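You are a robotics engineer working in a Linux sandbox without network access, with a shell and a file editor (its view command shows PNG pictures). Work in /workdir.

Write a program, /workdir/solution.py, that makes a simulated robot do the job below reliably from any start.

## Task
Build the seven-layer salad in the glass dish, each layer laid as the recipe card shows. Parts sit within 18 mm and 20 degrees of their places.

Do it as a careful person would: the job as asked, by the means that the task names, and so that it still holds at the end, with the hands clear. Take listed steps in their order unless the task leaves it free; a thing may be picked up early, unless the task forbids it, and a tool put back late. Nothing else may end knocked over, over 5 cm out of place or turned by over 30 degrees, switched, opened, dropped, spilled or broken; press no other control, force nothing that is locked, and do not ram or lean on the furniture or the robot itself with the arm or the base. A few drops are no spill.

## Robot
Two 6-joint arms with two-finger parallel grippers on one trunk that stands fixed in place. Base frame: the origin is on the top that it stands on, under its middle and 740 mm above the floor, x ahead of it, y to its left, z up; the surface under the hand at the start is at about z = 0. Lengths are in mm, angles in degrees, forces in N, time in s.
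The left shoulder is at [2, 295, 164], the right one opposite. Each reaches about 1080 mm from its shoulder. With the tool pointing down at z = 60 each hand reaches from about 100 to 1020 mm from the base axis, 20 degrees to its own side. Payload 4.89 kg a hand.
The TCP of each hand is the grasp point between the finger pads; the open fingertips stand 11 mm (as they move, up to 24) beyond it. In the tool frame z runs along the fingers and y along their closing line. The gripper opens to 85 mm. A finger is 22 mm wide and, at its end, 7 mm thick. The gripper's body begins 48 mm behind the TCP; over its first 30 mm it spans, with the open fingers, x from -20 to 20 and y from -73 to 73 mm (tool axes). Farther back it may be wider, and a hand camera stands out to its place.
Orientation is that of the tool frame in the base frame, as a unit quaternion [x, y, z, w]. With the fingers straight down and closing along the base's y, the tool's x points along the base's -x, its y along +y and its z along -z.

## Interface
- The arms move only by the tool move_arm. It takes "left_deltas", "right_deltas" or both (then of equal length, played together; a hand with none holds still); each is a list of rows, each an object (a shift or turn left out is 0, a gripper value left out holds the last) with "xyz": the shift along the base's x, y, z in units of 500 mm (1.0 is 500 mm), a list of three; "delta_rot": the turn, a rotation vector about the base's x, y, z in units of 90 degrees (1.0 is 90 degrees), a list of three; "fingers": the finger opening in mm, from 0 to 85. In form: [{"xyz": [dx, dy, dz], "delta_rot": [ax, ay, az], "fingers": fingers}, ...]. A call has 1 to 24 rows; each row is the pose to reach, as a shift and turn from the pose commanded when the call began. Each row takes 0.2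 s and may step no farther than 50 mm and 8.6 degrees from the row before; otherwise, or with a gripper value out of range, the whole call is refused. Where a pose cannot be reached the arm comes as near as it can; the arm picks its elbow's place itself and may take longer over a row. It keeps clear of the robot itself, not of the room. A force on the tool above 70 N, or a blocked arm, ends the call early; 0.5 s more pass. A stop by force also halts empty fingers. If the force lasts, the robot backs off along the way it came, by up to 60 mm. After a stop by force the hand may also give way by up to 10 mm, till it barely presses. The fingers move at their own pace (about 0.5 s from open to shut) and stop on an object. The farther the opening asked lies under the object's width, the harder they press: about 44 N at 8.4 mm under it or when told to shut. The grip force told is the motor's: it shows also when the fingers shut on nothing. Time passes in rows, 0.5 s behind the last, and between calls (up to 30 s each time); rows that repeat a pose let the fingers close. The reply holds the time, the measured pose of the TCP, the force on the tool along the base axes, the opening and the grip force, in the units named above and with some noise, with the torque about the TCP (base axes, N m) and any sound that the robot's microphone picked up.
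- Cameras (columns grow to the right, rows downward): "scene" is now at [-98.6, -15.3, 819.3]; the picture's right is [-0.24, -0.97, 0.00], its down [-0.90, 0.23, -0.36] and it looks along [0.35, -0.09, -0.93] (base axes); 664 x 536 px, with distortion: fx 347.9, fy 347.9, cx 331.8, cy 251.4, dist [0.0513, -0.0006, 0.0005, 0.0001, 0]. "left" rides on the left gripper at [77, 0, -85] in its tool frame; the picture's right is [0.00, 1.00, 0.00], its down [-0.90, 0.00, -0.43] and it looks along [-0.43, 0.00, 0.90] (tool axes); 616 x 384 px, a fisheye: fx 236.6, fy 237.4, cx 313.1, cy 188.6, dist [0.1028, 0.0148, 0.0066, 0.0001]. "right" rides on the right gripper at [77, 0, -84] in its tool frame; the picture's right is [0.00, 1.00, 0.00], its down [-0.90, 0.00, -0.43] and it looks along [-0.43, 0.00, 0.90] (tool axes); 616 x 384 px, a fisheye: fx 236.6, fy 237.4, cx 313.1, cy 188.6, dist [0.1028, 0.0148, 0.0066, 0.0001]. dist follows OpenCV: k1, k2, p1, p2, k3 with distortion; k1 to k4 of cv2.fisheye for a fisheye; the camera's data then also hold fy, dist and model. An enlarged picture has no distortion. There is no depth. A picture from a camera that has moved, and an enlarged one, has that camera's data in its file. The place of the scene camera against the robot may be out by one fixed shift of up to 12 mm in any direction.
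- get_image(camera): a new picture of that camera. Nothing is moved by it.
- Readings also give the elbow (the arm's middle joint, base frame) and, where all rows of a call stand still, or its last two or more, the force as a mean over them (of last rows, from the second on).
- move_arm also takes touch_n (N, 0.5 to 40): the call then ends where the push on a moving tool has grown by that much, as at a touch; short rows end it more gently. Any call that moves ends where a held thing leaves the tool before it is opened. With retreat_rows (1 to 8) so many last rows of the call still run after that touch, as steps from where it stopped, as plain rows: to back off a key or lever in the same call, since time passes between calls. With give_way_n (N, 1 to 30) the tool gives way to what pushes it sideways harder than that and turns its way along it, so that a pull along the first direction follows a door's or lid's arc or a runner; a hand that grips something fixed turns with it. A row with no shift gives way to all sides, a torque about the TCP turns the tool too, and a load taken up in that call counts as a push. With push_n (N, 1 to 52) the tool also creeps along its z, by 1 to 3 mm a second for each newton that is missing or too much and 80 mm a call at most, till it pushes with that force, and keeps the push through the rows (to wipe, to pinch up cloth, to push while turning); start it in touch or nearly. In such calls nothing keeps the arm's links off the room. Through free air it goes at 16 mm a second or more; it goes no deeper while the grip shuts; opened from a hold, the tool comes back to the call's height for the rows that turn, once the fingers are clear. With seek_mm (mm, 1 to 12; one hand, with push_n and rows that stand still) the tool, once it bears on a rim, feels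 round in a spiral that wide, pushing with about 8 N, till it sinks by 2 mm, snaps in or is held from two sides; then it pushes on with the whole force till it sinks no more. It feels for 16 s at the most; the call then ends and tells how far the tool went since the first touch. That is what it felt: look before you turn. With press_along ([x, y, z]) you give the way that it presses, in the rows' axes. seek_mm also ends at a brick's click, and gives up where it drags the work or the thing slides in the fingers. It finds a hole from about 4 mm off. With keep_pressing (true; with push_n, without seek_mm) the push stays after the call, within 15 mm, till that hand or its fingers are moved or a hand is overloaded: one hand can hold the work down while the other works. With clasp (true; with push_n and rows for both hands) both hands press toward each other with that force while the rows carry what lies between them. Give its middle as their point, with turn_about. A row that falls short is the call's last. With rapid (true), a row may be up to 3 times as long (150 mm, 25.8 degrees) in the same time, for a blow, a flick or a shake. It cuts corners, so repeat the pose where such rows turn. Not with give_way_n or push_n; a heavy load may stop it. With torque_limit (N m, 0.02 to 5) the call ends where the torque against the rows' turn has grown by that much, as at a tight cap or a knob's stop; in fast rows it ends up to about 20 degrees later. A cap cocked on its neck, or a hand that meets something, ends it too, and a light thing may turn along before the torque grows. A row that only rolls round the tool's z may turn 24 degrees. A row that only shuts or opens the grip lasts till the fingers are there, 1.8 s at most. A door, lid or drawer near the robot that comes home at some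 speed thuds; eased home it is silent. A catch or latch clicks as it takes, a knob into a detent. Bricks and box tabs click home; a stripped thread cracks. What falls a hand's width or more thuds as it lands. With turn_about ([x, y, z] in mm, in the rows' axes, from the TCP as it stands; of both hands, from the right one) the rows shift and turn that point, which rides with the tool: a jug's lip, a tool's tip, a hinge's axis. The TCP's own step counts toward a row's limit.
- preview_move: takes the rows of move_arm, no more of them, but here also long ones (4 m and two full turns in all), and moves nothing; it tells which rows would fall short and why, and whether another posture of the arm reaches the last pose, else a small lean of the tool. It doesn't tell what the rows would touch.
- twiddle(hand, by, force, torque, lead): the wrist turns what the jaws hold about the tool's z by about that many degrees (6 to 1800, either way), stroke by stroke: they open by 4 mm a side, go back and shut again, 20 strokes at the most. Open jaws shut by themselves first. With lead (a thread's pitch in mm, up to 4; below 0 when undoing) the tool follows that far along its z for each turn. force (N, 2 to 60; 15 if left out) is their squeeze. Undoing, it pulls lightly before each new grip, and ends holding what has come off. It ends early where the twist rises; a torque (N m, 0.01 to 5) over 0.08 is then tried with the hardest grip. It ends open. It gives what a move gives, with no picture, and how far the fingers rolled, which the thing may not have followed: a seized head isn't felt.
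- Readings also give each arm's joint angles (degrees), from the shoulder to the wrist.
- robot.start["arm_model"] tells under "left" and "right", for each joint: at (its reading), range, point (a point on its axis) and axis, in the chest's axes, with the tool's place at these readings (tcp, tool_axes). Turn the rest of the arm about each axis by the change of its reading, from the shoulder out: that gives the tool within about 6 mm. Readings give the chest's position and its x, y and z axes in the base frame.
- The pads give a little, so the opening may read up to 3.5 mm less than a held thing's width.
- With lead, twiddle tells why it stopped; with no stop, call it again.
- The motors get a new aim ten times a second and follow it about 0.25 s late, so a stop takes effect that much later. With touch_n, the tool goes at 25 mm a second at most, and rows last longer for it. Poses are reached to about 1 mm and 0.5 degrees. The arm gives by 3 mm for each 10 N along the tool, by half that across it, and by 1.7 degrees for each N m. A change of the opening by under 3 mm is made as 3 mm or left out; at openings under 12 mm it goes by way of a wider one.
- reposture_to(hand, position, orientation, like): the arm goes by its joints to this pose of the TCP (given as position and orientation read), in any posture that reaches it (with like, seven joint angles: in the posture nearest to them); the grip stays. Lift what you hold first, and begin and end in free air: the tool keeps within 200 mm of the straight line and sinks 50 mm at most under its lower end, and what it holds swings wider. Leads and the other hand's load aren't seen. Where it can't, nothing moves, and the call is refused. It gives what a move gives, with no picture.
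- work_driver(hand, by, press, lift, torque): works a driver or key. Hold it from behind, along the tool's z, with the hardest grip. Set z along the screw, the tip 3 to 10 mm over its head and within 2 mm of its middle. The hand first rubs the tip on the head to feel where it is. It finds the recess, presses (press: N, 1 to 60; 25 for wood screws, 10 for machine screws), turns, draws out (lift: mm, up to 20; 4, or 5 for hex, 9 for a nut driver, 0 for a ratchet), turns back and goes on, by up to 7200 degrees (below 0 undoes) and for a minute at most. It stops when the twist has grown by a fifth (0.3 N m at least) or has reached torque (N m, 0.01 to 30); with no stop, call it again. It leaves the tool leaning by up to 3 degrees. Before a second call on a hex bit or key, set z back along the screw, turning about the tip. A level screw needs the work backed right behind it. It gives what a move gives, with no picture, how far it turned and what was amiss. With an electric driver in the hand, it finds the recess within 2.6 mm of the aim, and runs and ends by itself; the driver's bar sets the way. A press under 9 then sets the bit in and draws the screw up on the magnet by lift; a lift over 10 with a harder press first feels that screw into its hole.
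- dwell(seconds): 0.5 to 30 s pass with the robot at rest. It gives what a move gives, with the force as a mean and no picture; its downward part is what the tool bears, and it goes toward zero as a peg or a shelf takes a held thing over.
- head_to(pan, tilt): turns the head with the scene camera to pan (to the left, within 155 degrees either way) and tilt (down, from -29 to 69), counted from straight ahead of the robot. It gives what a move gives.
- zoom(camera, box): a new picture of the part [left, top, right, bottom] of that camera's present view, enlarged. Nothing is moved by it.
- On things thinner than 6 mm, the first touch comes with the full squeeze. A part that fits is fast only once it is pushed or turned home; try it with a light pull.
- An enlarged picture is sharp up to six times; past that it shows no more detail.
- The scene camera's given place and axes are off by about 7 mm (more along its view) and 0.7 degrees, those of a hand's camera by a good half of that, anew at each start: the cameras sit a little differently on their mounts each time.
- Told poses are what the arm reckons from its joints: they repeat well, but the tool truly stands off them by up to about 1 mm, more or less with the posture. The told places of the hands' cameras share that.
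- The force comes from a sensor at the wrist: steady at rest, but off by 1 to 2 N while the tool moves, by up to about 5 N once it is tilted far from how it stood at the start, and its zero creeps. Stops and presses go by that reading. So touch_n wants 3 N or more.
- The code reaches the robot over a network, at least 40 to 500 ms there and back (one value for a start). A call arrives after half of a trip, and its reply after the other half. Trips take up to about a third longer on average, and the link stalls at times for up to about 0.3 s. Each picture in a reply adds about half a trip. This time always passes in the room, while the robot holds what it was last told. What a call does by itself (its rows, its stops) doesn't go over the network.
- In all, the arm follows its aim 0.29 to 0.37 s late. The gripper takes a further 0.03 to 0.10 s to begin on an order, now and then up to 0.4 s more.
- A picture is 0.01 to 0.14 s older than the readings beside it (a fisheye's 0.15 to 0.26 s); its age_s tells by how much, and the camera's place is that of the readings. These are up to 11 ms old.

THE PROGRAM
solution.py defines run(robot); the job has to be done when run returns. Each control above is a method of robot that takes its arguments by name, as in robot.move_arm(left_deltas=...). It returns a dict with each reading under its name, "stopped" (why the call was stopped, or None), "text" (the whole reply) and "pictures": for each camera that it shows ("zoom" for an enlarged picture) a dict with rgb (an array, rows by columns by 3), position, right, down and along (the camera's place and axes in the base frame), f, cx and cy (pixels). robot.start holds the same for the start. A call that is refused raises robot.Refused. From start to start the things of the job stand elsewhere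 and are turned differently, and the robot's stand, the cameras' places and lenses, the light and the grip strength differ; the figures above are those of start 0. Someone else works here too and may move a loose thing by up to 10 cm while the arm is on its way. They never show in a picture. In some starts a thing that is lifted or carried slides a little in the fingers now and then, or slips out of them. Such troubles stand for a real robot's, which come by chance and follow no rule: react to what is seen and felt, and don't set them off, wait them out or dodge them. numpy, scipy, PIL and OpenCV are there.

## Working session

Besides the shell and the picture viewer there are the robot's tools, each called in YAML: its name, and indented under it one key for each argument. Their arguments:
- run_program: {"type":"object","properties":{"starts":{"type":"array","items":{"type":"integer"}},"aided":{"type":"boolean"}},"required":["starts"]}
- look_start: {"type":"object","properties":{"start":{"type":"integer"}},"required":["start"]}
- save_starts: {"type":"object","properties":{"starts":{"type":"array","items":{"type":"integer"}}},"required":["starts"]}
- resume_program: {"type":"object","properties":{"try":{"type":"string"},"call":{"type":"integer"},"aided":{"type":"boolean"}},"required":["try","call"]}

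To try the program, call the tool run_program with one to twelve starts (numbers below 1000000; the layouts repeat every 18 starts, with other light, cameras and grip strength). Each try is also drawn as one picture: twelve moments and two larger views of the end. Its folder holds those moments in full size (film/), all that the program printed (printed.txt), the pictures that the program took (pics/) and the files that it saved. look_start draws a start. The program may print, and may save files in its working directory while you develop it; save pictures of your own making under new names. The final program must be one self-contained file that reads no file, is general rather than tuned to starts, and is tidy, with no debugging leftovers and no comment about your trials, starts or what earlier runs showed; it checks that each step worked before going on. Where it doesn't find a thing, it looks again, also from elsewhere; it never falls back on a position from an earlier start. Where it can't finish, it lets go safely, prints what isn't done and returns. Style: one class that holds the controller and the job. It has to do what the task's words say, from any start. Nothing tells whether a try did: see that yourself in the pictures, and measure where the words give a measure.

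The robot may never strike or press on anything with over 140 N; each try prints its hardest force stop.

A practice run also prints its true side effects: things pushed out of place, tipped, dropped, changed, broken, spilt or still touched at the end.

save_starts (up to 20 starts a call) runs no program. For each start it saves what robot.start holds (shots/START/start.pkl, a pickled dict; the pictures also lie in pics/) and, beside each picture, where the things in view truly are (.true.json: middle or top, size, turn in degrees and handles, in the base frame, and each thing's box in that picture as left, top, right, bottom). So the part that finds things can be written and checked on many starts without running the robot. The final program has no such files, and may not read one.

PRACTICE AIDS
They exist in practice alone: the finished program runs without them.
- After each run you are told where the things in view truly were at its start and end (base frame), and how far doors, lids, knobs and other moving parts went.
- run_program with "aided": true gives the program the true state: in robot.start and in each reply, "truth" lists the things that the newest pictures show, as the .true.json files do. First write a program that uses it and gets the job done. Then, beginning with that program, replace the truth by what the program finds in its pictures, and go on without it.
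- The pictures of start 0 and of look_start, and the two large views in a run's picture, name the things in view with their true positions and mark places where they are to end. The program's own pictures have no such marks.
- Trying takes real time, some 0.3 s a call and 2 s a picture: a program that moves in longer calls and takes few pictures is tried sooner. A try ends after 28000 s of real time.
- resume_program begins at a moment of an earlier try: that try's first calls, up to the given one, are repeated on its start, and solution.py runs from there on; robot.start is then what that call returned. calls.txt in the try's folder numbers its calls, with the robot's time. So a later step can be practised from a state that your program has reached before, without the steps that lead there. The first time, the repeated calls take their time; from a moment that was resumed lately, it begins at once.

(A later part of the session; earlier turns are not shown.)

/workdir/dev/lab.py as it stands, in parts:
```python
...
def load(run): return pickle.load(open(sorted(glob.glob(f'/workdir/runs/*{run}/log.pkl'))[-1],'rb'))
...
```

run_program:
  starts: [1121,1126,1117,5039,5073,320,5043,5083,5024,5035,5038,5090]
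  aided: true

```text
start 1121: the program ran to its end; ended at 666 s after 538 calls; force stops 0; side effects: none; picture: runs/041_start1121/film.png
truly, at the start (base frame, mm): glass dish middle [292.0, -61.0, 40.0], turned 15.0 degrees; iceberg slab middle [439.0, 307.0, 22.0], turned 82.0 degrees; cauliflower slice middle [429.0, 73.0, 18.0], turned 50.0 degrees; cauliflower slice middle [241.0, 93.0, 18.0], turned -104.0 degrees; onion slice middle [402.0, -239.0, 17.0], turned -67.0 degrees; onion slice middle [265.0, -278.0, 17.0], turned 141.0 degrees; celery stick middle [351.0, 118.0, 18.0], turned -94.0 degrees; celery stick middle [266.0, 229.0, 18.0], turned 75.0 degrees; pea pod middle [256.0, -345.0, 18.0], turned -102.0 degrees; pea pod middle [416.0, -378.0, 18.0], turned 15.0 degrees; pea pod middle [262.0, -483.0, 18.0], turned -8.0 degrees; cheddar slice middle [419.0, -491.0, 16.0], turned 145.0 degrees; bacon rasher middle [329.0, -412.0, 16.0], turned -95.0 degrees; bacon rasher middle [49.0, 250.0, 4.0], turned -52.0 degrees; recipe card middle [594.0, -39.0, 133.0], turned -92.0 degrees; prep board middle [327.0, 184.0, 6.0], turned -91.0 degrees
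truly, at the end (base frame, mm): glass dish middle [292.0, -61.0, 40.0], turned 15.0 degrees; iceberg slab middle [292.0, -61.0, 16.0], turned 15.0 degrees; cauliflower slice middle [256.0, -71.0, 32.0], turned 14.0 degrees; onion slice middle [256.0, -71.0, 42.0], turned -52.0 degrees; celery stick middle [285.0, -45.0, 53.0], turned -164.0 degrees; celery stick middle [295.0, -78.0, 53.0], turned 16.0 degrees; pea pod middle [251.0, -72.0, 64.0], turned 15.0 degrees; cheddar slice middle [292.0, -64.0, 74.0], turned -165.0 degrees; bacon rasher middle [295.0, -78.0, 82.0], turned -165.0 degrees; bacon rasher middle [286.0, -43.0, 82.0], turned 15.0 degrees
Setback: the fingers missed the onion.
Setback: the dish is not where it was seen.
Setback: the dish is not where it was seen.

start 1126: the program ran to its end; ended at 564 s after 455 calls; force stops 0; side effects: none; picture: runs/041_start1126/film.png
truly, at the start (base frame, mm): glass dish middle [293.0, 21.0, 40.0], turned -92.0 degrees; iceberg slab middle [428.0, 328.0, 22.0], turned 175.0 degrees; cauliflower slice middle [386.0, 178.0, 18.0], turned -70.0 degrees; cauliflower slice middle [303.0, 184.0, 18.0], turned -86.0 degrees; onion slice middle [347.0, -177.0, 17.0], turned -4.0 degrees; onion slice middle [398.0, -256.0, 17.0], turned 23.0 degrees; celery stick middle [328.0, 318.0, 18.0], turned -91.0 degrees; celery stick middle [273.0, 312.0, 18.0], turned -89.0 degrees; pea pod middle [276.0, -187.0, 18.0], turned 5.0 degrees; pea pod middle [239.0, -295.0, 18.0], turned -87.0 degrees; pea pod middle [263.0, -363.0, 18.0], turned 173.0 degrees; cheddar slice middle [399.0, -395.0, 16.0], turned -67.0 degrees; bacon rasher middle [318.0, -299.0, 16.0], turned -88.0 degrees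; bacon rasher middle [164.0, 134.0, 4.0], turned -100.0 degrees; recipe card middle [549.0, -62.0, 133.0], turned -89.0 degrees; prep board middle [312.0, -254.0, 6.0], turned -89.0 degrees
truly, at the end (base frame, mm): glass dish middle [293.0, 21.0, 40.0], turned -92.0 degrees; iceberg slab middle [294.0, 21.0, 16.0], turned 87.0 degrees; cauliflower slice middle [292.0, -15.0, 32.0], turned -93.0 degrees; cauliflower slice middle [295.0, 58.0, 32.0], turned -94.0 degrees; onion slice middle [296.0, 57.0, 42.0], turned -6.0 degrees; onion slice middle [293.0, -15.0, 42.0], turned 61.0 degrees; celery stick middle [276.0, 22.0, 53.0], turned -92.0 degrees; celery stick middle [313.0, 21.0, 53.0], turned -92.0 degrees; pea pod middle [294.0, 65.0, 64.0], turned -92.0 degrees; pea pod middle [292.0, -21.0, 64.0], turned -92.0 degrees; pea pod middle [293.0, 21.0, 64.0], turned -92.0 degrees; cheddar slice middle [294.0, 22.0, 74.0], turned -91.0 degrees; bacon rasher middle [311.0, 21.0, 82.0], turned -92.0 degrees; bacon rasher middle [276.0, 23.0, 82.0], turned -92.0 degrees

start 1117: the program ran to its end; ended at 654 s after 470 calls; force stops 0; side effects: none; picture: runs/041_start1117/film.png
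truly, at the start (base frame, mm): glass dish middle [230.0, 125.0, 40.0], turned -29.0 degrees; iceberg slab middle [405.0, 488.0, 21.0], turned 85.0 degrees; cauliflower slice middle [368.0, 291.0, 18.0], turned -98.0 degrees; cauliflower slice middle [304.0, 387.0, 18.0], turned 90.0 degrees; onion slice middle [395.0, -123.0, 17.0], turned -36.0 degrees; onion slice middle [264.0, -47.0, 17.0], turned -106.0 degrees; celery stick middle [306.0, 507.0, 18.0], turned -84.0 degrees; celery stick middle [242.0, 453.0, 18.0], turned -84.0 degrees; pea pod middle [299.0, -116.0, 18.0], turned -73.0 degrees; pea pod middle [243.0, -146.0, 18.0], turned -179.0 degrees; pea pod middle [245.0, -248.0, 18.0], turned -80.0 degrees; cheddar slice middle [359.0, -227.0, 16.0], turned -171.0 degrees; bacon rasher middle [318.0, -303.0, 12.0], turned 172.0 degrees; bacon rasher middle [162.0, 287.0, 13.0], turned 5.0 degrees; recipe card middle [569.0, 130.0, 133.0], turned -96.0 degrees; prep board middle [318.0, -154.0, 6.0], turned -90.0 degrees
truly, at the end (base frame, mm): glass dish middle [230.0, 125.0, 40.0], turned -29.0 degrees; iceberg slab middle [230.0, 125.0, 16.0], turned 151.0 degrees; cauliflower slice middle [198.0, 142.0, 32.0], turned -31.0 degrees; cauliflower slice middle [261.0, 107.0, 32.0], turned -31.0 degrees; celery stick middle [221.0, 109.0, 53.0], turned -29.0 degrees; celery stick middle [238.0, 141.0, 53.0], turned -29.0 degrees; pea pod middle [193.0, 146.0, 64.0], turned -29.0 degrees; pea pod middle [265.0, 104.0, 64.0], turned -30.0 degrees; pea pod middle [229.0, 125.0, 64.0], turned -29.0 degrees; cheddar slice middle [229.0, 124.0, 74.0], turned 151.0 degrees; bacon rasher middle [221.0, 109.0, 82.0], turned 151.0 degrees; bacon rasher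 middle [238.0, 142.0, 82.0], turned -29.0 degrees
Setback: the lettuce is no longer where it was seen.

start 5039: the program ran to its end; ended at 685 s after 556 calls; force stops 0; side effects: none; picture: runs/041_start5039/film.png
truly, at the start (base frame, mm): glass dish middle [281.0, 115.0, 40.0], turned -90.0 degrees; iceberg slab middle [411.0, 480.0, 22.0], turned 64.0 degrees; cauliflower slice middle [354.0, 280.0, 18.0], turned -106.0 degrees; cauliflower slice middle [237.0, 289.0, 18.0], turned 164.0 degrees; onion slice middle [395.0, -91.0, 17.0], turned -95.0 degrees; onion slice middle [311.0, -97.0, 17.0], turned 63.0 degrees; celery stick middle [323.0, 418.0, 18.0], turned -88.0 degrees; celery stick middle [253.0, 409.0, 18.0], turned -91.0 degrees; pea pod middle [251.0, -157.0, 18.0], turned -101.0 degrees; pea pod middle [248.0, -297.0, 18.0], turned -37.0 degrees; pea pod middle [320.0, -15.0, 6.0], turned -94.0 degrees; cheddar slice middle [437.0, -236.0, 15.0], turned -13.0 degrees; bacon rasher middle [324.0, -223.0, 16.0], turned -94.0 degrees; recipe card middle [595.0, 89.0, 133.0], turned -90.0 degrees; prep board middle [317.0, 369.0, 6.0], turned -87.0 degrees; prep board middle [322.0, -177.0, 6.0], turned -95.0 degrees
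truly, at the end (base frame, mm): glass dish middle [281.0, 115.0, 40.0], turned -90.0 degrees; iceberg slab middle [281.0, 114.0, 16.0], turned 89.0 degrees; cauliflower slice middle [282.0, 151.0, 32.0], turned -91.0 degrees; cauliflower slice middle [281.0, 78.0, 32.0], turned -92.0 degrees; onion slice middle [279.0, 78.0, 42.0], turned 63.0 degrees; celery stick middle [263.0, 114.0, 53.0], turned -90.0 degrees; celery stick middle [298.0, 114.0, 53.0], turned -90.0 degrees; pea pod middle [280.0, 73.0, 64.0], turned -91.0 degrees; pea pod middle [280.0, 114.0, 64.0], turned -90.0 degrees; pea pod middle [280.0, 156.0, 64.0], turned -90.0 degrees; cheddar slice middle [280.0, 115.0, 74.0], turned 90.0 degrees; bacon rasher middle [263.0, 115.0, 82.0], turned -90.0 degrees; bacon rasher middle [299.0, 113.0, 82.0], turned 90.0 degrees
Setback: the right hand has no free grip on the bacon.
Setback: the left arm fell short.

start 5073: the program ran to its end; ended at 654 s after 497 calls; force stops 0; side effects: none; picture: runs/041_start5073/film.png
truly, at the start (base frame, mm): glass dish middle [260.0, -48.0, 40.0], turned 0.0 degrees; iceberg slab middle [388.0, 312.0, 21.0], turned -12.0 degrees; cauliflower slice middle [301.0, 83.0, 18.0], turned 48.0 degrees; cauliflower slice middle [391.0, 192.0, 15.0], turned -129.0 degrees; onion slice middle [338.0, -193.0, 17.0], turned -116.0 degrees; onion slice middle [245.0, -239.0, 17.0], turned 9.0 degrees; celery stick middle [230.0, 348.0, 6.0], turned 1.0 degrees; celery stick middle [219.0, 233.0, 18.0], turned -89.0 degrees; pea pod middle [202.0, -310.0, 18.0], turned -90.0 degrees; pea pod middle [208.0, -364.0, 18.0], turned -82.0 degrees; pea pod middle [204.0, -429.0, 18.0], turned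 -50.0 degrees; cheddar slice middle [361.0, -353.0, 16.0], turned -85.0 degrees; bacon rasher middle [292.0, -429.0, 16.0], turned 104.0 degrees; bacon rasher middle [124.0, 245.0, 12.0], turned -18.0 degrees; recipe card middle [547.0, -31.0, 133.0], turned -89.0 degrees; prep board middle [276.0, -317.0, 6.0], turned -84.0 degrees
truly, at the end (base frame, mm): glass dish middle [260.0, -48.0, 40.0], turned 0.0 degrees; iceberg slab middle [261.0, -48.0, 16.0], turned -1.0 degrees; cauliflower slice middle [223.0, -48.0, 32.0], turned -2.0 degrees; cauliflower slice middle [298.0, -47.0, 32.0], turned -1.0 degrees; onion slice middle [224.0, -47.0, 42.0], turned -116.0 degrees; celery stick middle [261.0, -29.0, 53.0], turned 0.0 degrees; celery stick middle [260.0, -65.0, 53.0], turned 0.0 degrees; pea pod middle [218.0, -48.0, 64.0], turned 0.0 degrees; pea pod middle [303.0, -46.0, 64.0], turned 0.0 degrees; pea pod middle [259.0, -49.0, 64.0], turned 0.0 degrees; cheddar slice middle [260.0, -48.0, 74.0], turned 0.0 degrees; bacon rasher middle [261.0, -30.0, 82.0], turned 180.0 degrees; bacon rasher middle [261.0, -66.0, 82.0], turned -1.0 degrees
Setback: the cauliflower is no longer where it was seen.

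start 320: the program ran to its end; ended at 597 s after 528 calls; force stops 0; side effects: none; picture: runs/041_start320/film.png
truly, at the start (base frame, mm): glass dish middle [237.0, -38.0, 40.0], turned -86.0 degrees; iceberg slab middle [392.0, 275.0, 21.0], turned 26.0 degrees; cauliflower slice middle [335.0, 128.0, 18.0], turned -70.0 degrees; cauliflower slice middle [241.0, 135.0, 18.0], turned 48.0 degrees; onion slice middle [339.0, -187.0, 17.0], turned -163.0 degrees; onion slice middle [175.0, -216.0, 17.0], turned -177.0 degrees; celery stick middle [183.0, 304.0, 18.0], turned 91.0 degrees; celery stick middle [223.0, 262.0, 18.0], turned -89.0 degrees; pea pod middle [181.0, -284.0, 18.0], turned -75.0 degrees; pea pod middle [196.0, -350.0, 18.0], turned -88.0 degrees; pea pod middle [226.0, -432.0, 18.0], turned -167.0 degrees; cheddar slice middle [352.0, -313.0, 16.0], turned 72.0 degrees; bacon rasher middle [275.0, -355.0, 16.0], turned -89.0 degrees; bacon rasher middle [-32.0, 135.0, 4.0], turned 118.0 degrees; recipe card middle [519.0, -59.0, 133.0], turned -90.0 degrees; prep board middle [269.0, -310.0, 6.0], turned -90.0 degrees
truly, at the end (base frame, mm): glass dish middle [237.0, -38.0, 40.0], turned -86.0 degrees; iceberg slab middle [236.0, -38.0, 16.0], turned 94.0 degrees; cauliflower slice middle [239.0, -75.0, 32.0], turned -87.0 degrees; cauliflower slice middle [233.0, -3.0, 32.0], turned -87.0 degrees; celery stick middle [255.0, -38.0, 53.0], turned 93.0 degrees; celery stick middle [219.0, -39.0, 53.0], turned -86.0 degrees; pea pod middle [233.0, 3.0, 64.0], turned -86.0 degrees; pea pod middle [238.0, -39.0, 64.0], turned -86.0 degrees; pea pod middle [239.0, -81.0, 64.0], turned -87.0 degrees; cheddar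 slice middle [237.0, -39.0, 74.0], turned 94.0 degrees; bacon rasher middle [255.0, -36.0, 82.0], turned -86.0 degrees; bacon rasher middle [220.0, -41.0, 82.0], turned 94.0 degrees
Setback: row 1 steps farther than a row can; nothing moved.

start 5043: the program ran to its end; ended at 583 s after 451 calls; force stops 0; side effects: none; picture: runs/041_start5043/film.png
truly, at the start (base frame, mm): glass dish middle [289.0, 5.0, 40.0], turned -90.0 degrees; iceberg slab middle [437.0, 331.0, 22.0], turned -32.0 degrees; cauliflower slice middle [384.0, 150.0, 18.0], turned 159.0 degrees; cauliflower slice middle [289.0, 153.0, 18.0], turned -161.0 degrees; onion slice middle [441.0, -191.0, 14.0], turned -78.0 degrees; onion slice middle [330.0, -154.0, 17.0], turned 65.0 degrees; celery stick middle [328.0, 318.0, 18.0], turned -91.0 degrees; celery stick middle [273.0, 312.0, 18.0], turned -89.0 degrees; pea pod middle [226.0, -389.0, 18.0], turned 71.0 degrees; pea pod middle [245.0, -297.0, 18.0], turned -89.0 degrees; pea pod middle [270.0, -219.0, 18.0], turned -3.0 degrees; cheddar slice middle [437.0, -322.0, 15.0], turned -112.0 degrees; bacon rasher middle [324.0, -304.0, 16.0], turned -90.0 degrees; bacon rasher middle [89.0, 158.0, 4.0], turned 105.0 degrees; recipe card middle [593.0, -11.0, 133.0], turned -92.0 degrees; prep board middle [319.0, 270.0, 6.0], turned -90.0 degrees
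truly, at the end (base frame, mm): glass dish middle [289.0, 5.0, 40.0], turned -90.0 degrees; iceberg slab middle [292.0, 7.0, 16.0], turned -91.0 degrees; cauliflower slice middle [289.0, -33.0, 32.0], turned -93.0 degrees; cauliflower slice middle [290.0, 41.0, 32.0], turned -86.0 degrees; onion slice middle [288.0, -30.0, 42.0], turned -74.0 degrees; onion slice middle [288.0, 41.0, 42.0], turned 105.0 degrees; celery stick middle [271.0, 5.0, 53.0], turned -90.0 degrees; celery stick middle [307.0, 5.0, 53.0], turned -90.0 degrees; pea pod middle [290.0, 4.0, 64.0], turned -90.0 degrees; pea pod middle [289.0, -39.0, 64.0], turned -90.0 degrees; pea pod middle [288.0, 49.0, 64.0], turned -90.0 degrees; cheddar slice middle [291.0, 3.0, 74.0], turned -90.0 degrees; bacon rasher middle [308.0, 5.0, 82.0], turned -90.0 degrees; bacon rasher middle [272.0, 4.0, 82.0], turned 90.0 degrees
Setback: the lettuce slipped out.
Setback: the onion slipped out.

start 5083: the program ran to its end; ended at 626 s after 478 calls; force stops 0; side effects: none; picture: runs/041_start5083/film.png
truly, at the start (base frame, mm): glass dish middle [259.0, -26.0, 40.0], turned -10.0 degrees; iceberg slab middle [427.0, 229.0, 22.0], turned -67.0 degrees; cauliflower slice middle [414.0, 93.0, 18.0], turned 77.0 degrees; cauliflower slice middle [285.0, 136.0, 18.0], turned 10.0 degrees; onion slice middle [399.0, -187.0, 17.0], turned 141.0 degrees; onion slice middle [225.0, -207.0, 17.0], turned 97.0 degrees; celery stick middle [338.0, 257.0, 18.0], turned -91.0 degrees; celery stick middle [270.0, 333.0, 18.0], turned -107.0 degrees; pea pod middle [246.0, -296.0, 18.0], turned -96.0 degrees; pea pod middle [263.0, -347.0, 18.0], turned -76.0 degrees; pea pod middle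 [322.0, -231.0, 18.0], turned 179.0 degrees; cheddar slice middle [399.0, -355.0, 16.0], turned -91.0 degrees; bacon rasher middle [272.0, -460.0, 12.0], turned 7.0 degrees; bacon rasher middle [177.0, 287.0, 11.0], turned 45.0 degrees; recipe card middle [594.0, -45.0, 133.0], turned -90.0 degrees; prep board middle [329.0, 209.0, 6.0], turned -90.0 degrees
truly, at the end (base frame, mm): glass dish middle [259.0, -26.0, 40.0], turned -10.0 degrees; iceberg slab middle [259.0, -26.0, 16.0], turned -12.0 degrees; cauliflower slice middle [294.0, -32.0, 32.0], turned -12.0 degrees; cauliflower slice middle [224.0, -19.0, 32.0], turned -12.0 degrees; onion slice middle [294.0, -33.0, 42.0], turned 130.0 degrees; onion slice middle [223.0, -19.0, 42.0], turned 87.0 degrees; celery stick middle [255.0, -44.0, 53.0], turned -11.0 degrees; celery stick middle [262.0, -8.0, 53.0], turned 170.0 degrees; pea pod middle [259.0, -25.0, 64.0], turned -10.0 degrees; pea pod middle [300.0, -34.0, 64.0], turned -10.0 degrees; cheddar slice middle [258.0, -26.0, 74.0], turned -10.0 degrees; bacon rasher middle [262.0, -9.0, 82.0], turned -10.0 degrees; bacon rasher middle [256.0, -44.0, 82.0], turned -10.0 degrees
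Setback: the pea pod is no longer where it was seen.
Setback: the left hand has no free grip on the bacon.

start 5024: the program ran to its end; ended at 598 s after 454 calls; force stops 0; side effects: none; picture: runs/041_start5024/film.png
truly, at the start (base frame, mm): glass dish middle [342.0, 22.0, 40.0], turned -177.0 degrees; iceberg slab middle [431.0, 341.0, 22.0], turned 51.0 degrees; cauliflower slice middle [383.0, 153.0, 18.0], turned -34.0 degrees; cauliflower slice middle [246.0, 135.0, 18.0], turned 13.0 degrees; onion slice middle [402.0, -127.0, 17.0], turned -160.0 degrees; onion slice middle [309.0, -136.0, 17.0], turned -21.0 degrees; celery stick middle [324.0, 314.0, 18.0], turned -90.0 degrees; celery stick middle [269.0, 306.0, 18.0], turned -88.0 degrees; pea pod middle [238.0, -250.0, 18.0], turned -92.0 degrees; pea pod middle [242.0, -304.0, 18.0], turned -84.0 degrees; pea pod middle [246.0, -358.0, 18.0], turned -76.0 degrees; cheddar slice middle [432.0, -281.0, 15.0], turned -76.0 degrees; bacon rasher middle [332.0, -403.0, 15.0], turned -87.0 degrees; bacon rasher middle [101.0, 133.0, 4.0], turned -149.0 degrees; recipe card middle [587.0, -10.0, 133.0], turned -90.0 degrees; prep board middle [316.0, 265.0, 6.0], turned -89.0 degrees
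truly, at the end (base frame, mm): glass dish middle [342.0, 22.0, 40.0], turned -177.0 degrees; iceberg slab middle [343.0, 22.0, 16.0], turned 4.0 degrees; cauliflower slice middle [306.0, 20.0, 32.0], turned 2.0 degrees; cauliflower slice middle [378.0, 24.0, 32.0], turned 3.0 degrees; onion slice middle [378.0, 25.0, 42.0], turned -156.0 degrees; onion slice middle [305.0, 20.0, 42.0], turned -16.0 degrees; celery stick middle [345.0, 4.0, 53.0], turned -177.0 degrees; celery stick middle [342.0, 39.0, 53.0], turned -177.0 degrees; pea pod middle [300.0, 20.0, 64.0], turned 4.0 degrees; pea pod middle [384.0, 24.0, 64.0], turned 3.0 degrees; pea pod middle [342.0, 22.0, 64.0], turned 3.0 degrees; cheddar slice middle [343.0, 24.0, 74.0], turned 3.0 degrees; bacon rasher middle [342.0, 40.0, 82.0], turned -177.0 degrees; bacon rasher middle [345.0, 4.0, 82.0], turned -176.0 degrees

start 5035: the program ran to its end; ended at 636 s after 515 calls; force stops 0; side effects: none; picture: runs/041_start5035/film.png
truly, at the start (base frame, mm): glass dish middle [346.0, -66.0, 40.0], turned -88.0 degrees; iceberg slab middle [415.0, 313.0, 22.0], turned 9.0 degrees; cauliflower slice middle [404.0, 116.0, 18.0], turned 74.0 degrees; cauliflower slice middle [285.0, 125.0, 18.0], turned 9.0 degrees; onion slice middle [405.0, -234.0, 17.0], turned 174.0 degrees; onion slice middle [225.0, -276.0, 17.0], turned -21.0 degrees; celery stick middle [318.0, 242.0, 18.0], turned -85.0 degrees; celery stick middle [264.0, 231.0, 18.0], turned -83.0 degrees; pea pod middle [259.0, -367.0, 18.0], turned 38.0 degrees; pea pod middle [281.0, -523.0, 6.0], turned -85.0 degrees; pea pod middle [367.0, -499.0, 18.0], turned -97.0 degrees; cheddar slice middle [437.0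, -389.0, 16.0], turned -129.0 degrees; bacon rasher middle [325.0, -405.0, 16.0], turned -89.0 degrees; bacon rasher middle [170.0, 304.0, 13.0], turned -153.0 degrees; recipe card middle [565.0, -85.0, 133.0], turned -93.0 degrees; prep board middle [319.0, -360.0, 6.0], turned -90.0 degrees
truly, at the end (base frame, mm): glass dish middle [346.0, -66.0, 40.0], turned -88.0 degrees; iceberg slab middle [345.0, -67.0, 16.0], turned 91.0 degrees; cauliflower slice middle [346.0, -102.0, 32.0], turned -90.0 degrees; cauliflower slice middle [344.0, -30.0, 32.0], turned -90.0 degrees; onion slice middle [345.0, -102.0, 42.0], turned 176.0 degrees; onion slice middle [344.0, -31.0, 42.0], turned -20.0 degrees; celery stick middle [328.0, -68.0, 53.0], turned -88.0 degrees; celery stick middle [364.0, -65.0, 53.0], turned -88.0 degrees; pea pod middle [348.0, -109.0, 64.0], turned -89.0 degrees; pea pod middle [346.0, -67.0, 64.0], turned -88.0 degrees; pea pod middle [345.0, -25.0, 64.0], turned -88.0 degrees; cheddar slice middle [348.0, -68.0, 74.0], turned -89.0 degrees; bacon rasher middle [327.0, -67.0, 82.0], turned -89.0 degrees; bacon rasher middle [364.0, -66.0, 82.0], turned -88.0 degrees
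Setback: the right arm fell short.

start 5038: the program ran to its end; ended at 762 s after 525 calls; force stops 0; side effects: none; picture: runs/041_start5038/film.png
truly, at the start (base frame, mm): glass dish middle [236.0, -106.0, 40.0], turned -88.0 degrees; iceberg slab middle [401.0, 215.0, 22.0], turned -89.0 degrees; cauliflower slice middle [376.0, 45.0, 18.0], turned -169.0 degrees; cauliflower slice middle [267.0, 78.0, 18.0], turned -125.0 degrees; onion slice middle [356.0, -236.0, 17.0], turned 88.0 degrees; onion slice middle [275.0, -276.0, 17.0], turned 56.0 degrees; celery stick middle [328.0, 218.0, 18.0], turned -91.0 degrees; celery stick middle [273.0, 212.0, 18.0], turned -89.0 degrees; pea pod middle [260.0, -343.0, 18.0], turned 102.0 degrees; pea pod middle [323.0, -527.0, 6.0], turned 83.0 degrees; pea pod middle [226.0, -474.0, 18.0], turned 83.0 degrees; cheddar slice middle [441.0, -480.0, 15.0], turned 1.0 degrees; bacon rasher middle [325.0, -405.0, 16.0], turned -89.0 degrees; bacon rasher middle [120.0, 204.0, 4.0], turned 150.0 degrees; recipe card middle [566.0, -32.0, 133.0], turned -87.0 degrees; prep board middle [319.0, 170.0, 6.0], turned -90.0 degrees
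truly, at the end (base frame, mm): glass dish middle [236.0, -106.0, 40.0], turned -88.0 degrees; iceberg slab middle [236.0, -107.0, 16.0], turned -88.0 degrees; cauliflower slice middle [238.0, -143.0, 32.0], turned -89.0 degrees; cauliflower slice middle [234.0, -72.0, 32.0], turned -89.0 degrees; onion slice middle [237.0, -143.0, 42.0], turned 89.0 degrees; onion slice middle [234.0, -71.0, 42.0], turned 57.0 degrees; celery stick middle [218.0, -107.0, 53.0], turned -88.0 degrees; celery stick middle [254.0, -106.0, 53.0], turned -88.0 degrees; pea pod middle [239.0, -148.0, 64.0], turned -88.0 degrees; pea pod middle [235.0, -65.0, 64.0], turned -88.0 degrees; pea pod middle [236.0, -106.0, 64.0], turned -88.0 degrees; cheddar slice middle [234.0, -106.0, 74.0], turned -88.0 degrees; bacon rasher middle [254.0, -105.0, 82.0], turned -88.0 degrees; bacon rasher middle [218.0, -106.0, 82.0], turned 92.0 degrees
Setback: the lettuce is no longer where it was seen.
Setback: the pea pod cannot be brought to the dish.

start 5090: the program ran to its end; ended at 568 s after 513 calls; force stops 0; side effects: none; picture: runs/041_start5090/film.png
truly, at the start (base frame, mm): glass dish middle [237.0, -38.0, 40.0], turned -86.0 degrees; iceberg slab middle [392.0, 275.0, 21.0], turned 26.0 degrees; cauliflower slice middle [335.0, 128.0, 18.0], turned -70.0 degrees; cauliflower slice middle [241.0, 135.0, 18.0], turned 48.0 degrees; onion slice middle [339.0, -187.0, 17.0], turned -163.0 degrees; onion slice middle [175.0, -216.0, 17.0], turned -177.0 degrees; celery stick middle [183.0, 304.0, 18.0], turned 91.0 degrees; celery stick middle [223.0, 262.0, 18.0], turned -89.0 degrees; pea pod middle [181.0, -284.0, 18.0], turned -75.0 degrees; pea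 pod middle [196.0, -350.0, 18.0], turned -88.0 degrees; pea pod middle [226.0, -432.0, 18.0], turned -167.0 degrees; cheddar slice middle [352.0, -313.0, 16.0], turned 72.0 degrees; bacon rasher middle [275.0, -355.0, 16.0], turned -89.0 degrees; bacon rasher middle [-32.0, 135.0, 4.0], turned 118.0 degrees; recipe card middle [519.0, -59.0, 133.0], turned -90.0 degrees; prep board middle [269.0, -310.0, 6.0], turned -90.0 degrees
truly, at the end (base frame, mm): glass dish middle [237.0, -38.0, 40.0], turned -86.0 degrees; iceberg slab middle [236.0, -39.0, 16.0], turned 94.0 degrees; cauliflower slice middle [234.0, -3.0, 32.0], turned -87.0 degrees; cauliflower slice middle [239.0, -75.0, 32.0], turned -87.0 degrees; onion slice middle [233.0, -2.0, 42.0], turned -173.0 degrees; celery stick middle [255.0, -37.0, 53.0], turned 95.0 degrees; celery stick middle [218.0, -39.0, 53.0], turned -86.0 degrees; pea pod middle [235.0, 4.0, 64.0], turned -86.0 degrees; pea pod middle [239.0, -80.0, 64.0], turned -85.0 degrees; cheddar slice middle [234.0, -41.0, 74.0], turned 94.0 degrees; bacon rasher middle [255.0, -36.0, 82.0], turned -86.0 degrees; bacon rasher middle [218.0, -40.0, 82.0], turned 94.0 degrees
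```

```bash
cd /workdir/dev && cat tr.sh ev.sh; python3 fin.py '041*' | tail -30; for r in 320 5039 5035 5038; do echo == $r; grep -n -i "setback\|EXC\|raise" ../runs/041_start$r/trace.txt | head; done
```

```text
#!/bin/bash
# tr.sh RUN FROM TO : trace lines between calls
awk -v a=$2 -v b=$3 '$1>=a && $1<=b' /workdir/runs/*$1/trace.txt | grep -v "${SKIP:-preview\|dish True\|held}" | sed 's/\.0\([], ]\)/\1/g; s/\. / /g; s/  */ /g; s/RuntimeError//; s/; the commanded.*//' | cut -c1-${W:-150}
#!/bin/bash
# events of runs
for d in "$@"; do echo "--- $d"; grep "SETBACK\|MOVED\|SLIDE\|STRAY\|not in place\|SWEEP\|SHOVE\|TURN\|PUT\|sound\|Traceback" /workdir/runs/*$d/trace.txt | sed 's/RuntimeError//; s/\.0\([],]\)/\1/g; s/  */ /g' | cut -c1-170; done
041_start1117 470
041_start1121 538
041_start1126 455
041_start320 527
041_start5024 454
041_start5035 515 pea 2:[1, 0, 180]
041_start5038 525 pea 0:[1, 0, 180]
041_start5039 556
041_start5043 451
041_start5073 497
041_start5083 478
041_start5090 513
== 320
110: 305   382   SETBACK Refused('row 1 steps farther than a row can; nothing moved')
== 5039
182: 467   568   SETBACK RuntimeError('the right hand has no free grip on the bacon')
208: 513   627   SETBACK RuntimeError('the left arm fell short')
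== 5035
174: 448   585   SETBACK RuntimeError('the right arm fell short')
== 5038
7:  33    62   SETBACK RuntimeError('the lettuce is no longer where it was seen')
153: 385   557   SETBACK RuntimeError('the pea pod cannot be brought to the dish')
```

```bash
cd /workdir/dev && ./tr.sh 041_start320 285 320; echo; ./tr.sh 041_start5039 455 530; echo; ./tr.sh 041_start5035 425 470; echo; ./tr.sh 041_start5038 360 420
```

```text
 288 366 fingers 20.4-> 20.4 0.1 [-0.6, -0.7, -0.2] z 86.1
 293 371 laid [-41.5 -0.8 90.4] ERR [ 0.9 -0.4 0.5] yaw 0.3 tilt 0/0
 293 371 == pea pod left [ 197 -351.1 17.5 1.8 0 -0 ]
 299 376 inspect True at [ 196.7 -350.6 17.5 2.2 0 -0 ] ERR [ 0.7 -0.6 -0.5] yaw 0.2 tilt 0/0
 304 376 plan4 [ 196.7 -350.6 38.5 -177.8 0 0 ] hold [ 0 0 -21 180 0 0.] open 35 0.1s
 305 382 SETBACK Refused('row 1 steps farther than a row can; nothing moved')
 306 384 == pea pod left [ 227.4 -432.6 17.5 -76.7 0 -0 ]
 312 391 inspect True at [ 226.4 -432.1 17.5 -77.1 0 -0 ] ERR [ 0.4 -0.1 -0.5] yaw -0.1 tilt 0/0
 313 391 plan4 [ 226.4 -432.1 38.5 -77.1 0 0 ] hold [ 0 -0 -21 -0 0 0.] open 35 0.0s
 318 399 fingers 35.4-> 35.5 0.1 [-0.9, -0.3, -0.3] z 38.1
 319 402 fingers 8.9-> 15.2 14.5 [-0.4, -0.2, -0.5] z 37.9

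 455 568 inspect True at [182.3 474.2 4 93.8 0 -0 ] ERR [0.3 0.2 0 ] yaw -0.2 tilt 0/0
 455 568 plan4 none 0.3s
 467 568 SHOVE False bacon [182.3 474.2 4 93.8] by [0 0 0 0.] ERR [0.3 0.2 0 ] yaw -0.2 tilt 0/0
 467 568 plan1.5 none 0.2s
 467 568 plan0 none 0.2s
 467 568 SETBACK ('the right hand has no free grip on the bacon')
 471 582 == bacon left [182.3 474.2 4 93.8 0 -0 ]
 478 589 inspect True at [182.7 474.1 4 94.1 0 -0 ] ERR [ 0.7 0.1 -0 ] yaw 0.1 tilt 0/0
 478 589 plan4 none 0.2s
 496 600 move: stopped in row 10 (left hand): the force on the tool changed by as much as was asked
 496 605 MOVED bacon rasher [183, 474, 4] 94 0 -> [179, 530, 4] 96 0 tcp [187.1 474.5 32.1] -> [181.4 554.3 31.9]
 498 606 SHOVE True bacon [182.7 474.1 4 94.1] by [-5.8 79.8 0 0 ] ERR [-2.1 22.9 -0 ] yaw -0.9 tilt 0/0
 499 608 == bacon left [176.9 553.9 4 94.1 0 0 ]
 505 615 inspect True at [178 531 4 94.8 0 -0 ] ERR [-1 0 0.] yaw -0.2 tilt 0/0
 506 615 plan4 [177.5 537.4 27.5 94.8 38 0 ] hold [ 9.5 0 -22.4 0 -38 -0 ] open 40 0.0s
 511 625 fingers 22.7-> 23.1 0 [-1.2, 0.2, -0.7] z 27.8
 512 626 fingers 17.9-> 20 8.3 [-1, 0.3, -0.5] z 27.8
 513 627 move: None ["left hand out of reach, approached as far as the arm can: row 1 (row 1: the arm would meet the robot's body; short by 5 mm and 0
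 513 627 SETBACK ('the left arm fell short')
 515 629 PUT DOWN [366.4 310 42.5 -0 38 -0 ]
 520 641 fingers 25.5-> 25.6 0.1 [-1.1, 0.1, 0.6] z 42.1
 522 644 == bacon left [360.3 310.1 16 0.1 0 0 ]
 528 648 inspect True at [362.3 310.5 16 -0.1 0 -0 ] ERR [1.3 0.5 0 ] yaw -0.1 tilt 0/0
 529 648 plan4 [362.3 310.5 37.9 -0.1 0 0 ] hold [ 0 0 -21.9 0 0 0 ] open 40 0.1s

 427 575 inspect True at [170 303.8 13.4 26.5 -8.4 -3.5] ERR [ 0 -0.2 0.4] yaw -0.5 tilt 9/9
 444 575 plan4 [166.6 303.7 37 25.8 3.6 -3.5] hold [ 4.6 -0 -23.4 -0 -12 0 ] open 40 0.5s
 448 585 move: None ["right hand out of reach, approached as far as the arm can: row 2 (row 2: the arm would meet the robot's body; short by 4 mm and 
 448 585 SETBACK ('the right arm fell short')
 449 587 == bacon right [170 303.8 13.4 26.5 -8.4 -3.5]
 455 592 inspect True at [170 303.6 13.4 26.7 -8.4 -3.5] ERR [ 0 -0.4 0.4] yaw -0.3 tilt 9/9

 363 529 move: stopped in row 10 (left hand): the force on the tool changed by as much as was asked
 363 531 MOVED pea pod [226, -474, 17] 83 0 -> [235, -462, 17] 83 0 tcp [ 226.4 -467.5 46.8] -> [ 235.4 -455.3 46.7]
 365 533 SHOVE True pea pod [ 225.7 -473.4 17.5 173.9] by [ 8.8 12.1 0 0 ] ERR [-0.5 -0.2 -0.5] yaw 0.9 tilt 0/0
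 366 535 == pea pod left [ 234.5 -461.2 17.5 173.9 0 0 ]
 372 542 inspect True at [ 234.7 -461.1 17.5 173.8 0 -0 ] ERR [-0.3 -0.1 -0.5] yaw 0.8 tilt 0/0
 373 542 plan4 [ 234.7 -461.1 38.5 173.8 0 0 ] hold [ -0 -0 -21 0 0 0.] open 35 0.0s
 378 552 fingers 35.4-> 34.8 0.1 [-1.3, -0.1, 0.8] z 38.6
 379 554 fingers 8.9-> 15.2 15.3 [-1.1, -0.1, 0.9] z 38.7
 385 557 SETBACK ('the pea pod cannot be brought to the dish')
 386 557 PUT DOWN [360 280 41.5 -0 0 0 ]
 392 574 fingers 20.4-> 20.5 0 [-1.3, -0.4, 1.5] z 41.6
 398 588 == pea pod right [359.4 280.3 17.5 0 0 0 ]
 404 595 inspect True at [359.4 279.3 17.5 -0.4 0 -0 ] ERR [ 0.4 -0.7 -0.5] yaw -0.4 tilt 0/0
 405 595 plan4 [359.4 279.3 38.5 -0.4 0 0 ] hold [ 0 0 -21 0 0 0.] open 35 0.1s
 410 604 fingers 35.4-> 35.6 0 [0, -0.8, 0.1] z 37.9
 411 606 fingers 8.9-> 14.7 24.8 [0.4, -0.4, 0.4] z 37.8
```

```bash
cd /workdir/dev && cat e_calls.py; cat hook.py
```

```text
from lab import *
log=load(sys.argv[1]); a,b=map(int,sys.argv[2:4]); name=sys.argv[4]
for i,(n,k,c) in enumerate(log['calls'],1):
    if a<=i<=b and n in('move_arm','dwell'):
        h=([x[:-7] for x in k if x.endswith('_deltas')] or [h])[0]
        T=[(t['centre'],t['tilt'],t.get('size')) for t in c.get('truth') or [] if name in t['name']]
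        rows=k.get(h+'_deltas',[{}])
        print(i,n[:4],h,len(rows),rows[0].get('fingers',''),np.array(c[h+'_position']),'w',c[h+'_width'],'f',c[h+'_finger_force'],c[h+'_contact_force'],(c['stopped'] or '')[:60],sorted(T,key=lambda t:apart(t[0],c[h+'_position']))[:1])


# ---- development harness (not part of the final program)
import pickle, time, traceback
NAMES={'lettuce':'iceberg slab','cauliflower':'cauliflower slice','onion':'onion slice','celery':'celery stick','pea pod':'pea pod','cheddar':'cheddar slice','bacon':'bacon rasher','dish':'glass dish','board':'prep board','card':'recipe card'}
np.set_printoptions(precision=1,suppress=True,linewidth=250)
class Spy:
    def __init__(s,r): s.r=r; s.start=r.start; s.Refused=r.Refused; s.calls=[]; s.truth=[]; s.t=0; s.lines=[]
    def __getattr__(s,n):
        def f(**k):
            r=getattr(s.r,n)(**k); s.t=r.get('time_s',s.t)
            if n=='move_arm' and r.get('truth'): s.watch(r)
            s.truth=r.get('truth') or []
            c={a:b for a,b in r.items() if a!='pictures'}
            c['pictures']={a:{x:(cv2.imencode('.png',y)[1] if x=='rgb' else y) for x,y in p.items()} for a,p in (r.get('pictures') or {}).items()}
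            s.calls.append((n,k,c))
            if n=='preview_move' and 'every row' not in r['text']: s.log('    preview:',r['text'][:150].replace('\n',' '))
            if n=='move_arm' and (r['stopped'] or 'reach' in r['text']): s.log('    move:',r['stopped'],[l[:140] for l in r['text'].split('\n') if 'reach' in l],{a:b for a,b in r.items() if 'contact' in a})
            if n=='move_arm' and 'sound' in r['text']: s.log('    sound:',[l for l in r['text'].split('\n') if 'sound' in l])
            return r
        return f
    def watch(s,r):
        d=s.d; h=d.hand
        if not h: return
        M=np.eye(4); M[:3,:3]=Rotation.from_quat(r[h+'_orientation']).as_matrix()@TOOL_AXES; M[:3,3]=r[h+'_position']; old=s.truth; own=None
        if d.held:
            T=[t for t in r['truth'] if t['name']==NAMES[d.held.kind.name]]
            if T:
                own=min(T,key=lambda t:np.linalg.norm(t['centre']-M[:3,3])); p=carry(np.linalg.inv(M),own['centre'])
                if s.inhand is not None and np.linalg.norm(p-s.inhand)>2.8: s.log('    SLIDE',own['name'],s.inhand,'->',p,'tilt',own['tilt'],'w',r[h+'_width'],'tcp',M[:3,3])
                s.inhand=p
        else: s.inhand=None
        for t in r['truth']:
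            O=[o for o in old if o['name']==t['name']]
            if t is own or t['name']=='prep board' or len(O)!=sum(x['name']==t['name'] for x in r['truth']): continue
            o=min(O,key=lambda o:np.linalg.norm(np.subtract(o['centre'],t['centre'])))
            if apart(o['centre'],t['centre'])>3.5 or abs(o['tilt']-t['tilt'])>12: s.log('    MOVED',t['name'],o['centre'],o['yaw'],o['tilt'],'->',t['centre'],t['yaw'],t['tilt'],'tcp',np.array(d.readings[h+'_position']),'->',M[:3,3])
    def log(s,*a): s.lines.append(f'{len(s.calls):4d} {s.t:5.0f} '+' '.join(map(str,a)))
class Dev(SaladMaker):
    def err(s,kind,pose):
        T=[t for t in s.robot.truth if t['name']==NAMES[kind.name]]
        if not T: return f'at {pose}'
        t=min(T,key=lambda t:apart(t['centre'],pose)); y=t['yaw']+(90 if kind is PEA else 0)
        return f"at {pose} ERR {pose[:3]-t['centre']} yaw {wrap(pose[3]-y,kind.period or 1e-6):.1f} tilt {tilt_of(pose):.0f}/{t['tilt']}"
    def snap(s,tag,**k):
        import copy
        s.snaps.append(dict(tag=tag,call=len(s.robot.calls),**k,state=copy.deepcopy({a:dump(b) for a,b in vars(s).items() if a not in('robot','snaps','readings')})))
    def survey(s):
        super().survey(); s.robot.log('survey',' '.join(f'{p.kind.name[:4]}{p.score*100:.0f}' for p in [s.dish,s.card,*s.boards,*s.loose] if p and hasattr(p,'score')))
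    def calibrate(s):
        super().calibrate(); s.robot.log('calib',s.hand,pose_of(s.mounts[s.hand]),'shift',s.scene_shift[:2],'white',s.whites[s.hand]*100,s.err(DISH,s.dish.pose))
    def inspect(s,p):
        s.robot.log('==',p.kind.name,s.hand,p.pose); s.snap('inspect',piece=dump(p)); r=super().inspect(p); s.robot.log('  inspect',r,'UPTURNED'*int(p.upturned),s.err(p.kind,p.pose)); return r
    def plan(s,p,slot,room,plain=False):
        if plain: return super().plan(p,slot,room,plain)
        if room==4: s.snap('plan',piece=dump(p),slot=slot)
        t=time.process_time(); g=super().plan(p,slot,room); s.robot.log(f'  plan{room}',*((g.taken,'hold',g.pose,f'open {g.opening:.0f}') if g else ['none']),f'{time.process_time()-t:.1f}s'); return g
    def slide(s,p,slot):
        a=p.pose.copy(); r=super().slide(p,slot); s.robot.log('  SHOVE',r,p.kind.name,a[:4],'by',(p.pose-a)[:4],s.err(p.kind,p.pose).split(']',1)[1]); return r
    def set_fingers(s,o):
        super().set_fingers(o); s.robot.log(f'  fingers {o:.1f}->',s.opening(),s.readings[s.hand+'_finger_force'],s.readings[s.hand+'_contact_force'],'z',s.pose()[2])
    def track_held(s,v):
        s.snap('held'); own=copied(v); r=super().track_held(v); w=compose(s.pose(),s.held.pose)
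        s.robot.log('  held',s.held.pose,f'sup {support(s.held.kind,w,own):.2f} w {s.opening()} f {s.readings[s.hand+"_finger_force"]}',s.err(s.held.kind,w).split(']',1)[1],f'm {r:.2f}'); return r
    def turn_over(s): s.robot.log('  TURN OVER'); s.snap('turn'); super().turn_over()
    def put_down(s,p): s.robot.log('  PUT DOWN',p); super().put_down(p)
    def track_dish(s,v):
        s.snap('dish'); r=super().track_dish(v); s.robot.log('  dish',r,f'sup {support(DISH,s.dish.pose,v):.2f}',s.err(DISH,s.dish.pose)); return r
    def count_in(s,p,slots):
        w=p.pose.copy(); r=super().count_in(p,slots)
        s.robot.log('  laid' if r else '  not in place',compose(inverse(s.dish.pose),w)[[0,1,3]],s.err(p.kind,w).split(']',1)[1]) if r or s.in_dish(p) else 0
        return r
    def review(s,p,slots):
        s.snap('review'); super().review(p,slots)
        for p in s.loose:
            if s.in_dish(p): s.robot.log('  STRAY',s.err(p.kind,p.pose))
    def sweep(s,k): s.robot.log('SWEEP',k.name); super().sweep(k)
    def let_go(s): s.snap('letgo'); super().let_go()
    def attempt(s,step,*a):
        def f():
            try: step(*a)
            except Exception as e: s.robot.log('  SETBACK',repr(e)[:170]); raise
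        return super().attempt(f)
def dump(o):
    if isinstance(o,list): return [dump(x) for x in o]
    if isinstance(o,Record): return {'_kind':o.name} if hasattr(o,'outline') else {'_rec':{a:dump(b) for a,b in vars(o).items()}}
    return o
def run(robot):
    spy=Spy(robot); d=spy.d=Dev(spy); spy.inhand=None; d.snaps=[]
    try: d.build()
    except Exception: spy.log(traceback.format_exc()); print(traceback.format_exc()[-900:])
    finally:
        pickle.dump(dict(calls=spy.calls,snaps=d.snaps,start={k:v for k,v in robot.start.items() if k!='pictures'}),open('log.pkl','wb')); open('trace.txt','w').write('\n'.join(spy.lines)+'\n')
```

```bash
cd /workdir/dev && cat > /tmp/q.py <<'E'
import sys; sys.path.insert(0,'/workdir/dev')
from lab import *
log=load('041_start320')
for i in (303,304,305,306):
    n,k,c=log['calls'][i-1]
    print(i,n,{a:(len(b),b[0],b[-1]) if isinstance(b,list) else b for a,b in k.items()})
    print(c['text'][:900]); print()
E
python3 /tmp/q.py; grep -l "steps farther" ../runs/*/trace.txt ../runs/*/printed.txt | head
```

```text
303 preview_move {'left_deltas': (8, {'xyz': [0.36019999999999996, 0.0, 0.18819999999999998], 'delta_rot': [1.380438039752186e-19, -1.380438039752186e-19, 1.5898785606551185e-16]}, {'xyz': [0.04097857852167579, 0.4364889332190088, -0.09880821380237324], 'delta_rot': [0.0012292445435735167, 0.001315579094753301, 0.02280868648330505]})}
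left hand would fall short: row 4, 5, 6 (row 4: the arm would meet the other arm; short by 11.0 mm and 0.0 degrees; another posture of the arm reaches the last pose)

304 preview_move {'left_deltas': (7, {'xyz': [-0.01547052298414377, -0.03447746058120572, -0.03493607126745775], 'delta_rot': [0.0006040513082114811, 0.00017298886265707276, -0.6652445415295888]}, {'xyz': [0.04097857852167579, 0.436488933219009, -0.09880821380237324], 'delta_rot': [0.0020431575431817017, -0.0019090758371226187, -1.9771893438006733]})}
every row is in reach

305 move_arm {'left_deltas': (21, {'xyz': [-0.0021096167705650826, -0.004701471897437159, -0.004764009718289685], 'delta_rot': [6.102572769390091e-05, 5.462960447192092e-05, -0.0907151549533714], 'fingers': 35.37444791799906}, {'xyz': [-0.044301952181866174, -0.09873090984617988, -0.10004420408408356], 'delta_rot': [0.0019807416585831553, -0.0016508314699260876, -1.9050177023334705], 'fingers': 35.37444791799906})}
time_s: 382.4
left_position: [197.7, -348.3, 84.9]
left_orientation: [0.995, 0.095, 0.0, -0.003]
left_contact_force: [0.0, -0.2, -0.6]
left_wrist_torque: [0.01, 0.0, 0.01]
left_width: 35.5
left_finger_force: 0.0
left_joint angles: [70.0, 45.4, 0.0, 64.8, 109.9, 90.1, -99.2]
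left_elbow: [156.9, 133.0, 463.1]
right_position: [-420.3, -260.1, 299.8]
right_orientation: [0.953, -0.302, -0.001, 0.0]
right_contact_force: [0.7, 0.5, 0.6]
right_wrist_torque: [-0.09, 0.09, -0.01]
right_width: 25.2
right_finger_force: 0.1
right_joint angles: [146.2, -0.2, 0.0, 97.1, 97.0, 90.0, 1.3]
right_elbow: [56.9, -427.1, 589.2]
left joints allow a turn about the tool's z of: [70.0, -170.0]
chest position: [0.0, 0.1, 164.0]
chest axes: [[1.0, 0.0, 0.0], [0.0, 1.0, 0.0], [0.0, 0.0, 1.0]]
head pan, tilt: [3.1, 69.6]

306 move_arm {'left_deltas': (5, {'xyz': [1.7116106255969044e-05, -0.00017926869183907, 0.0299994594913814], 'delta_rot': [0.0, 0.0, 0.0]}, {'xyz': [1.7116106255969044e-05, -0.00017926869183907, 0.1499994594913814], 'delta_rot': [0.0, 0.0, 0.0]})}
time_s: 384.2
left_position: [197.6, -348.8, 160.5]
left_orientation: [0.995, 0.095, 0.0, -0.003]
left_contact_force: [-0.6, -0.6, -0.4]
left_wrist_torque: [0.09, -0.09, -0.01]
left_width: 35.5
left_finger_force: 0.1
left_joint angles: [70.0, 42.3, 0.0, 58.8, 100.8, 90.0, -99.1]
left_elbow: [150.9, 149.1, 479.1]
right_position: [-420.3, -260.1, 299.7]
right_orientation: [0.953, -0.302, -0.001, 0.0]
right_contact_force: [0.5, 0.1, 0.4]
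right_wrist_torque: [-0.03, 0.05, -0.02]
right_width: 25.2
right_finger_force: 0.0
right_joint angles: [146.2, -0.2, 0.0, 97.1, 97.0, 90.0, 1.3]
right_elbow: [56.9, -427.1, 589.2]
left joints allow a turn about the tool's z of: [70.0, -270.0]
chest position: [0.0, 0.1, 164.0]
chest axes: [[1.0, 0.0, 0.0], [0.0, 1.0, 0.0], [0.0, 0.0, 1.0]]
head pan, tilt: [3.1, 69.6]

../runs/041_start320/trace.txt
../runs/012_start1015/printed.txt
../runs/041_start320/printed.txt
```

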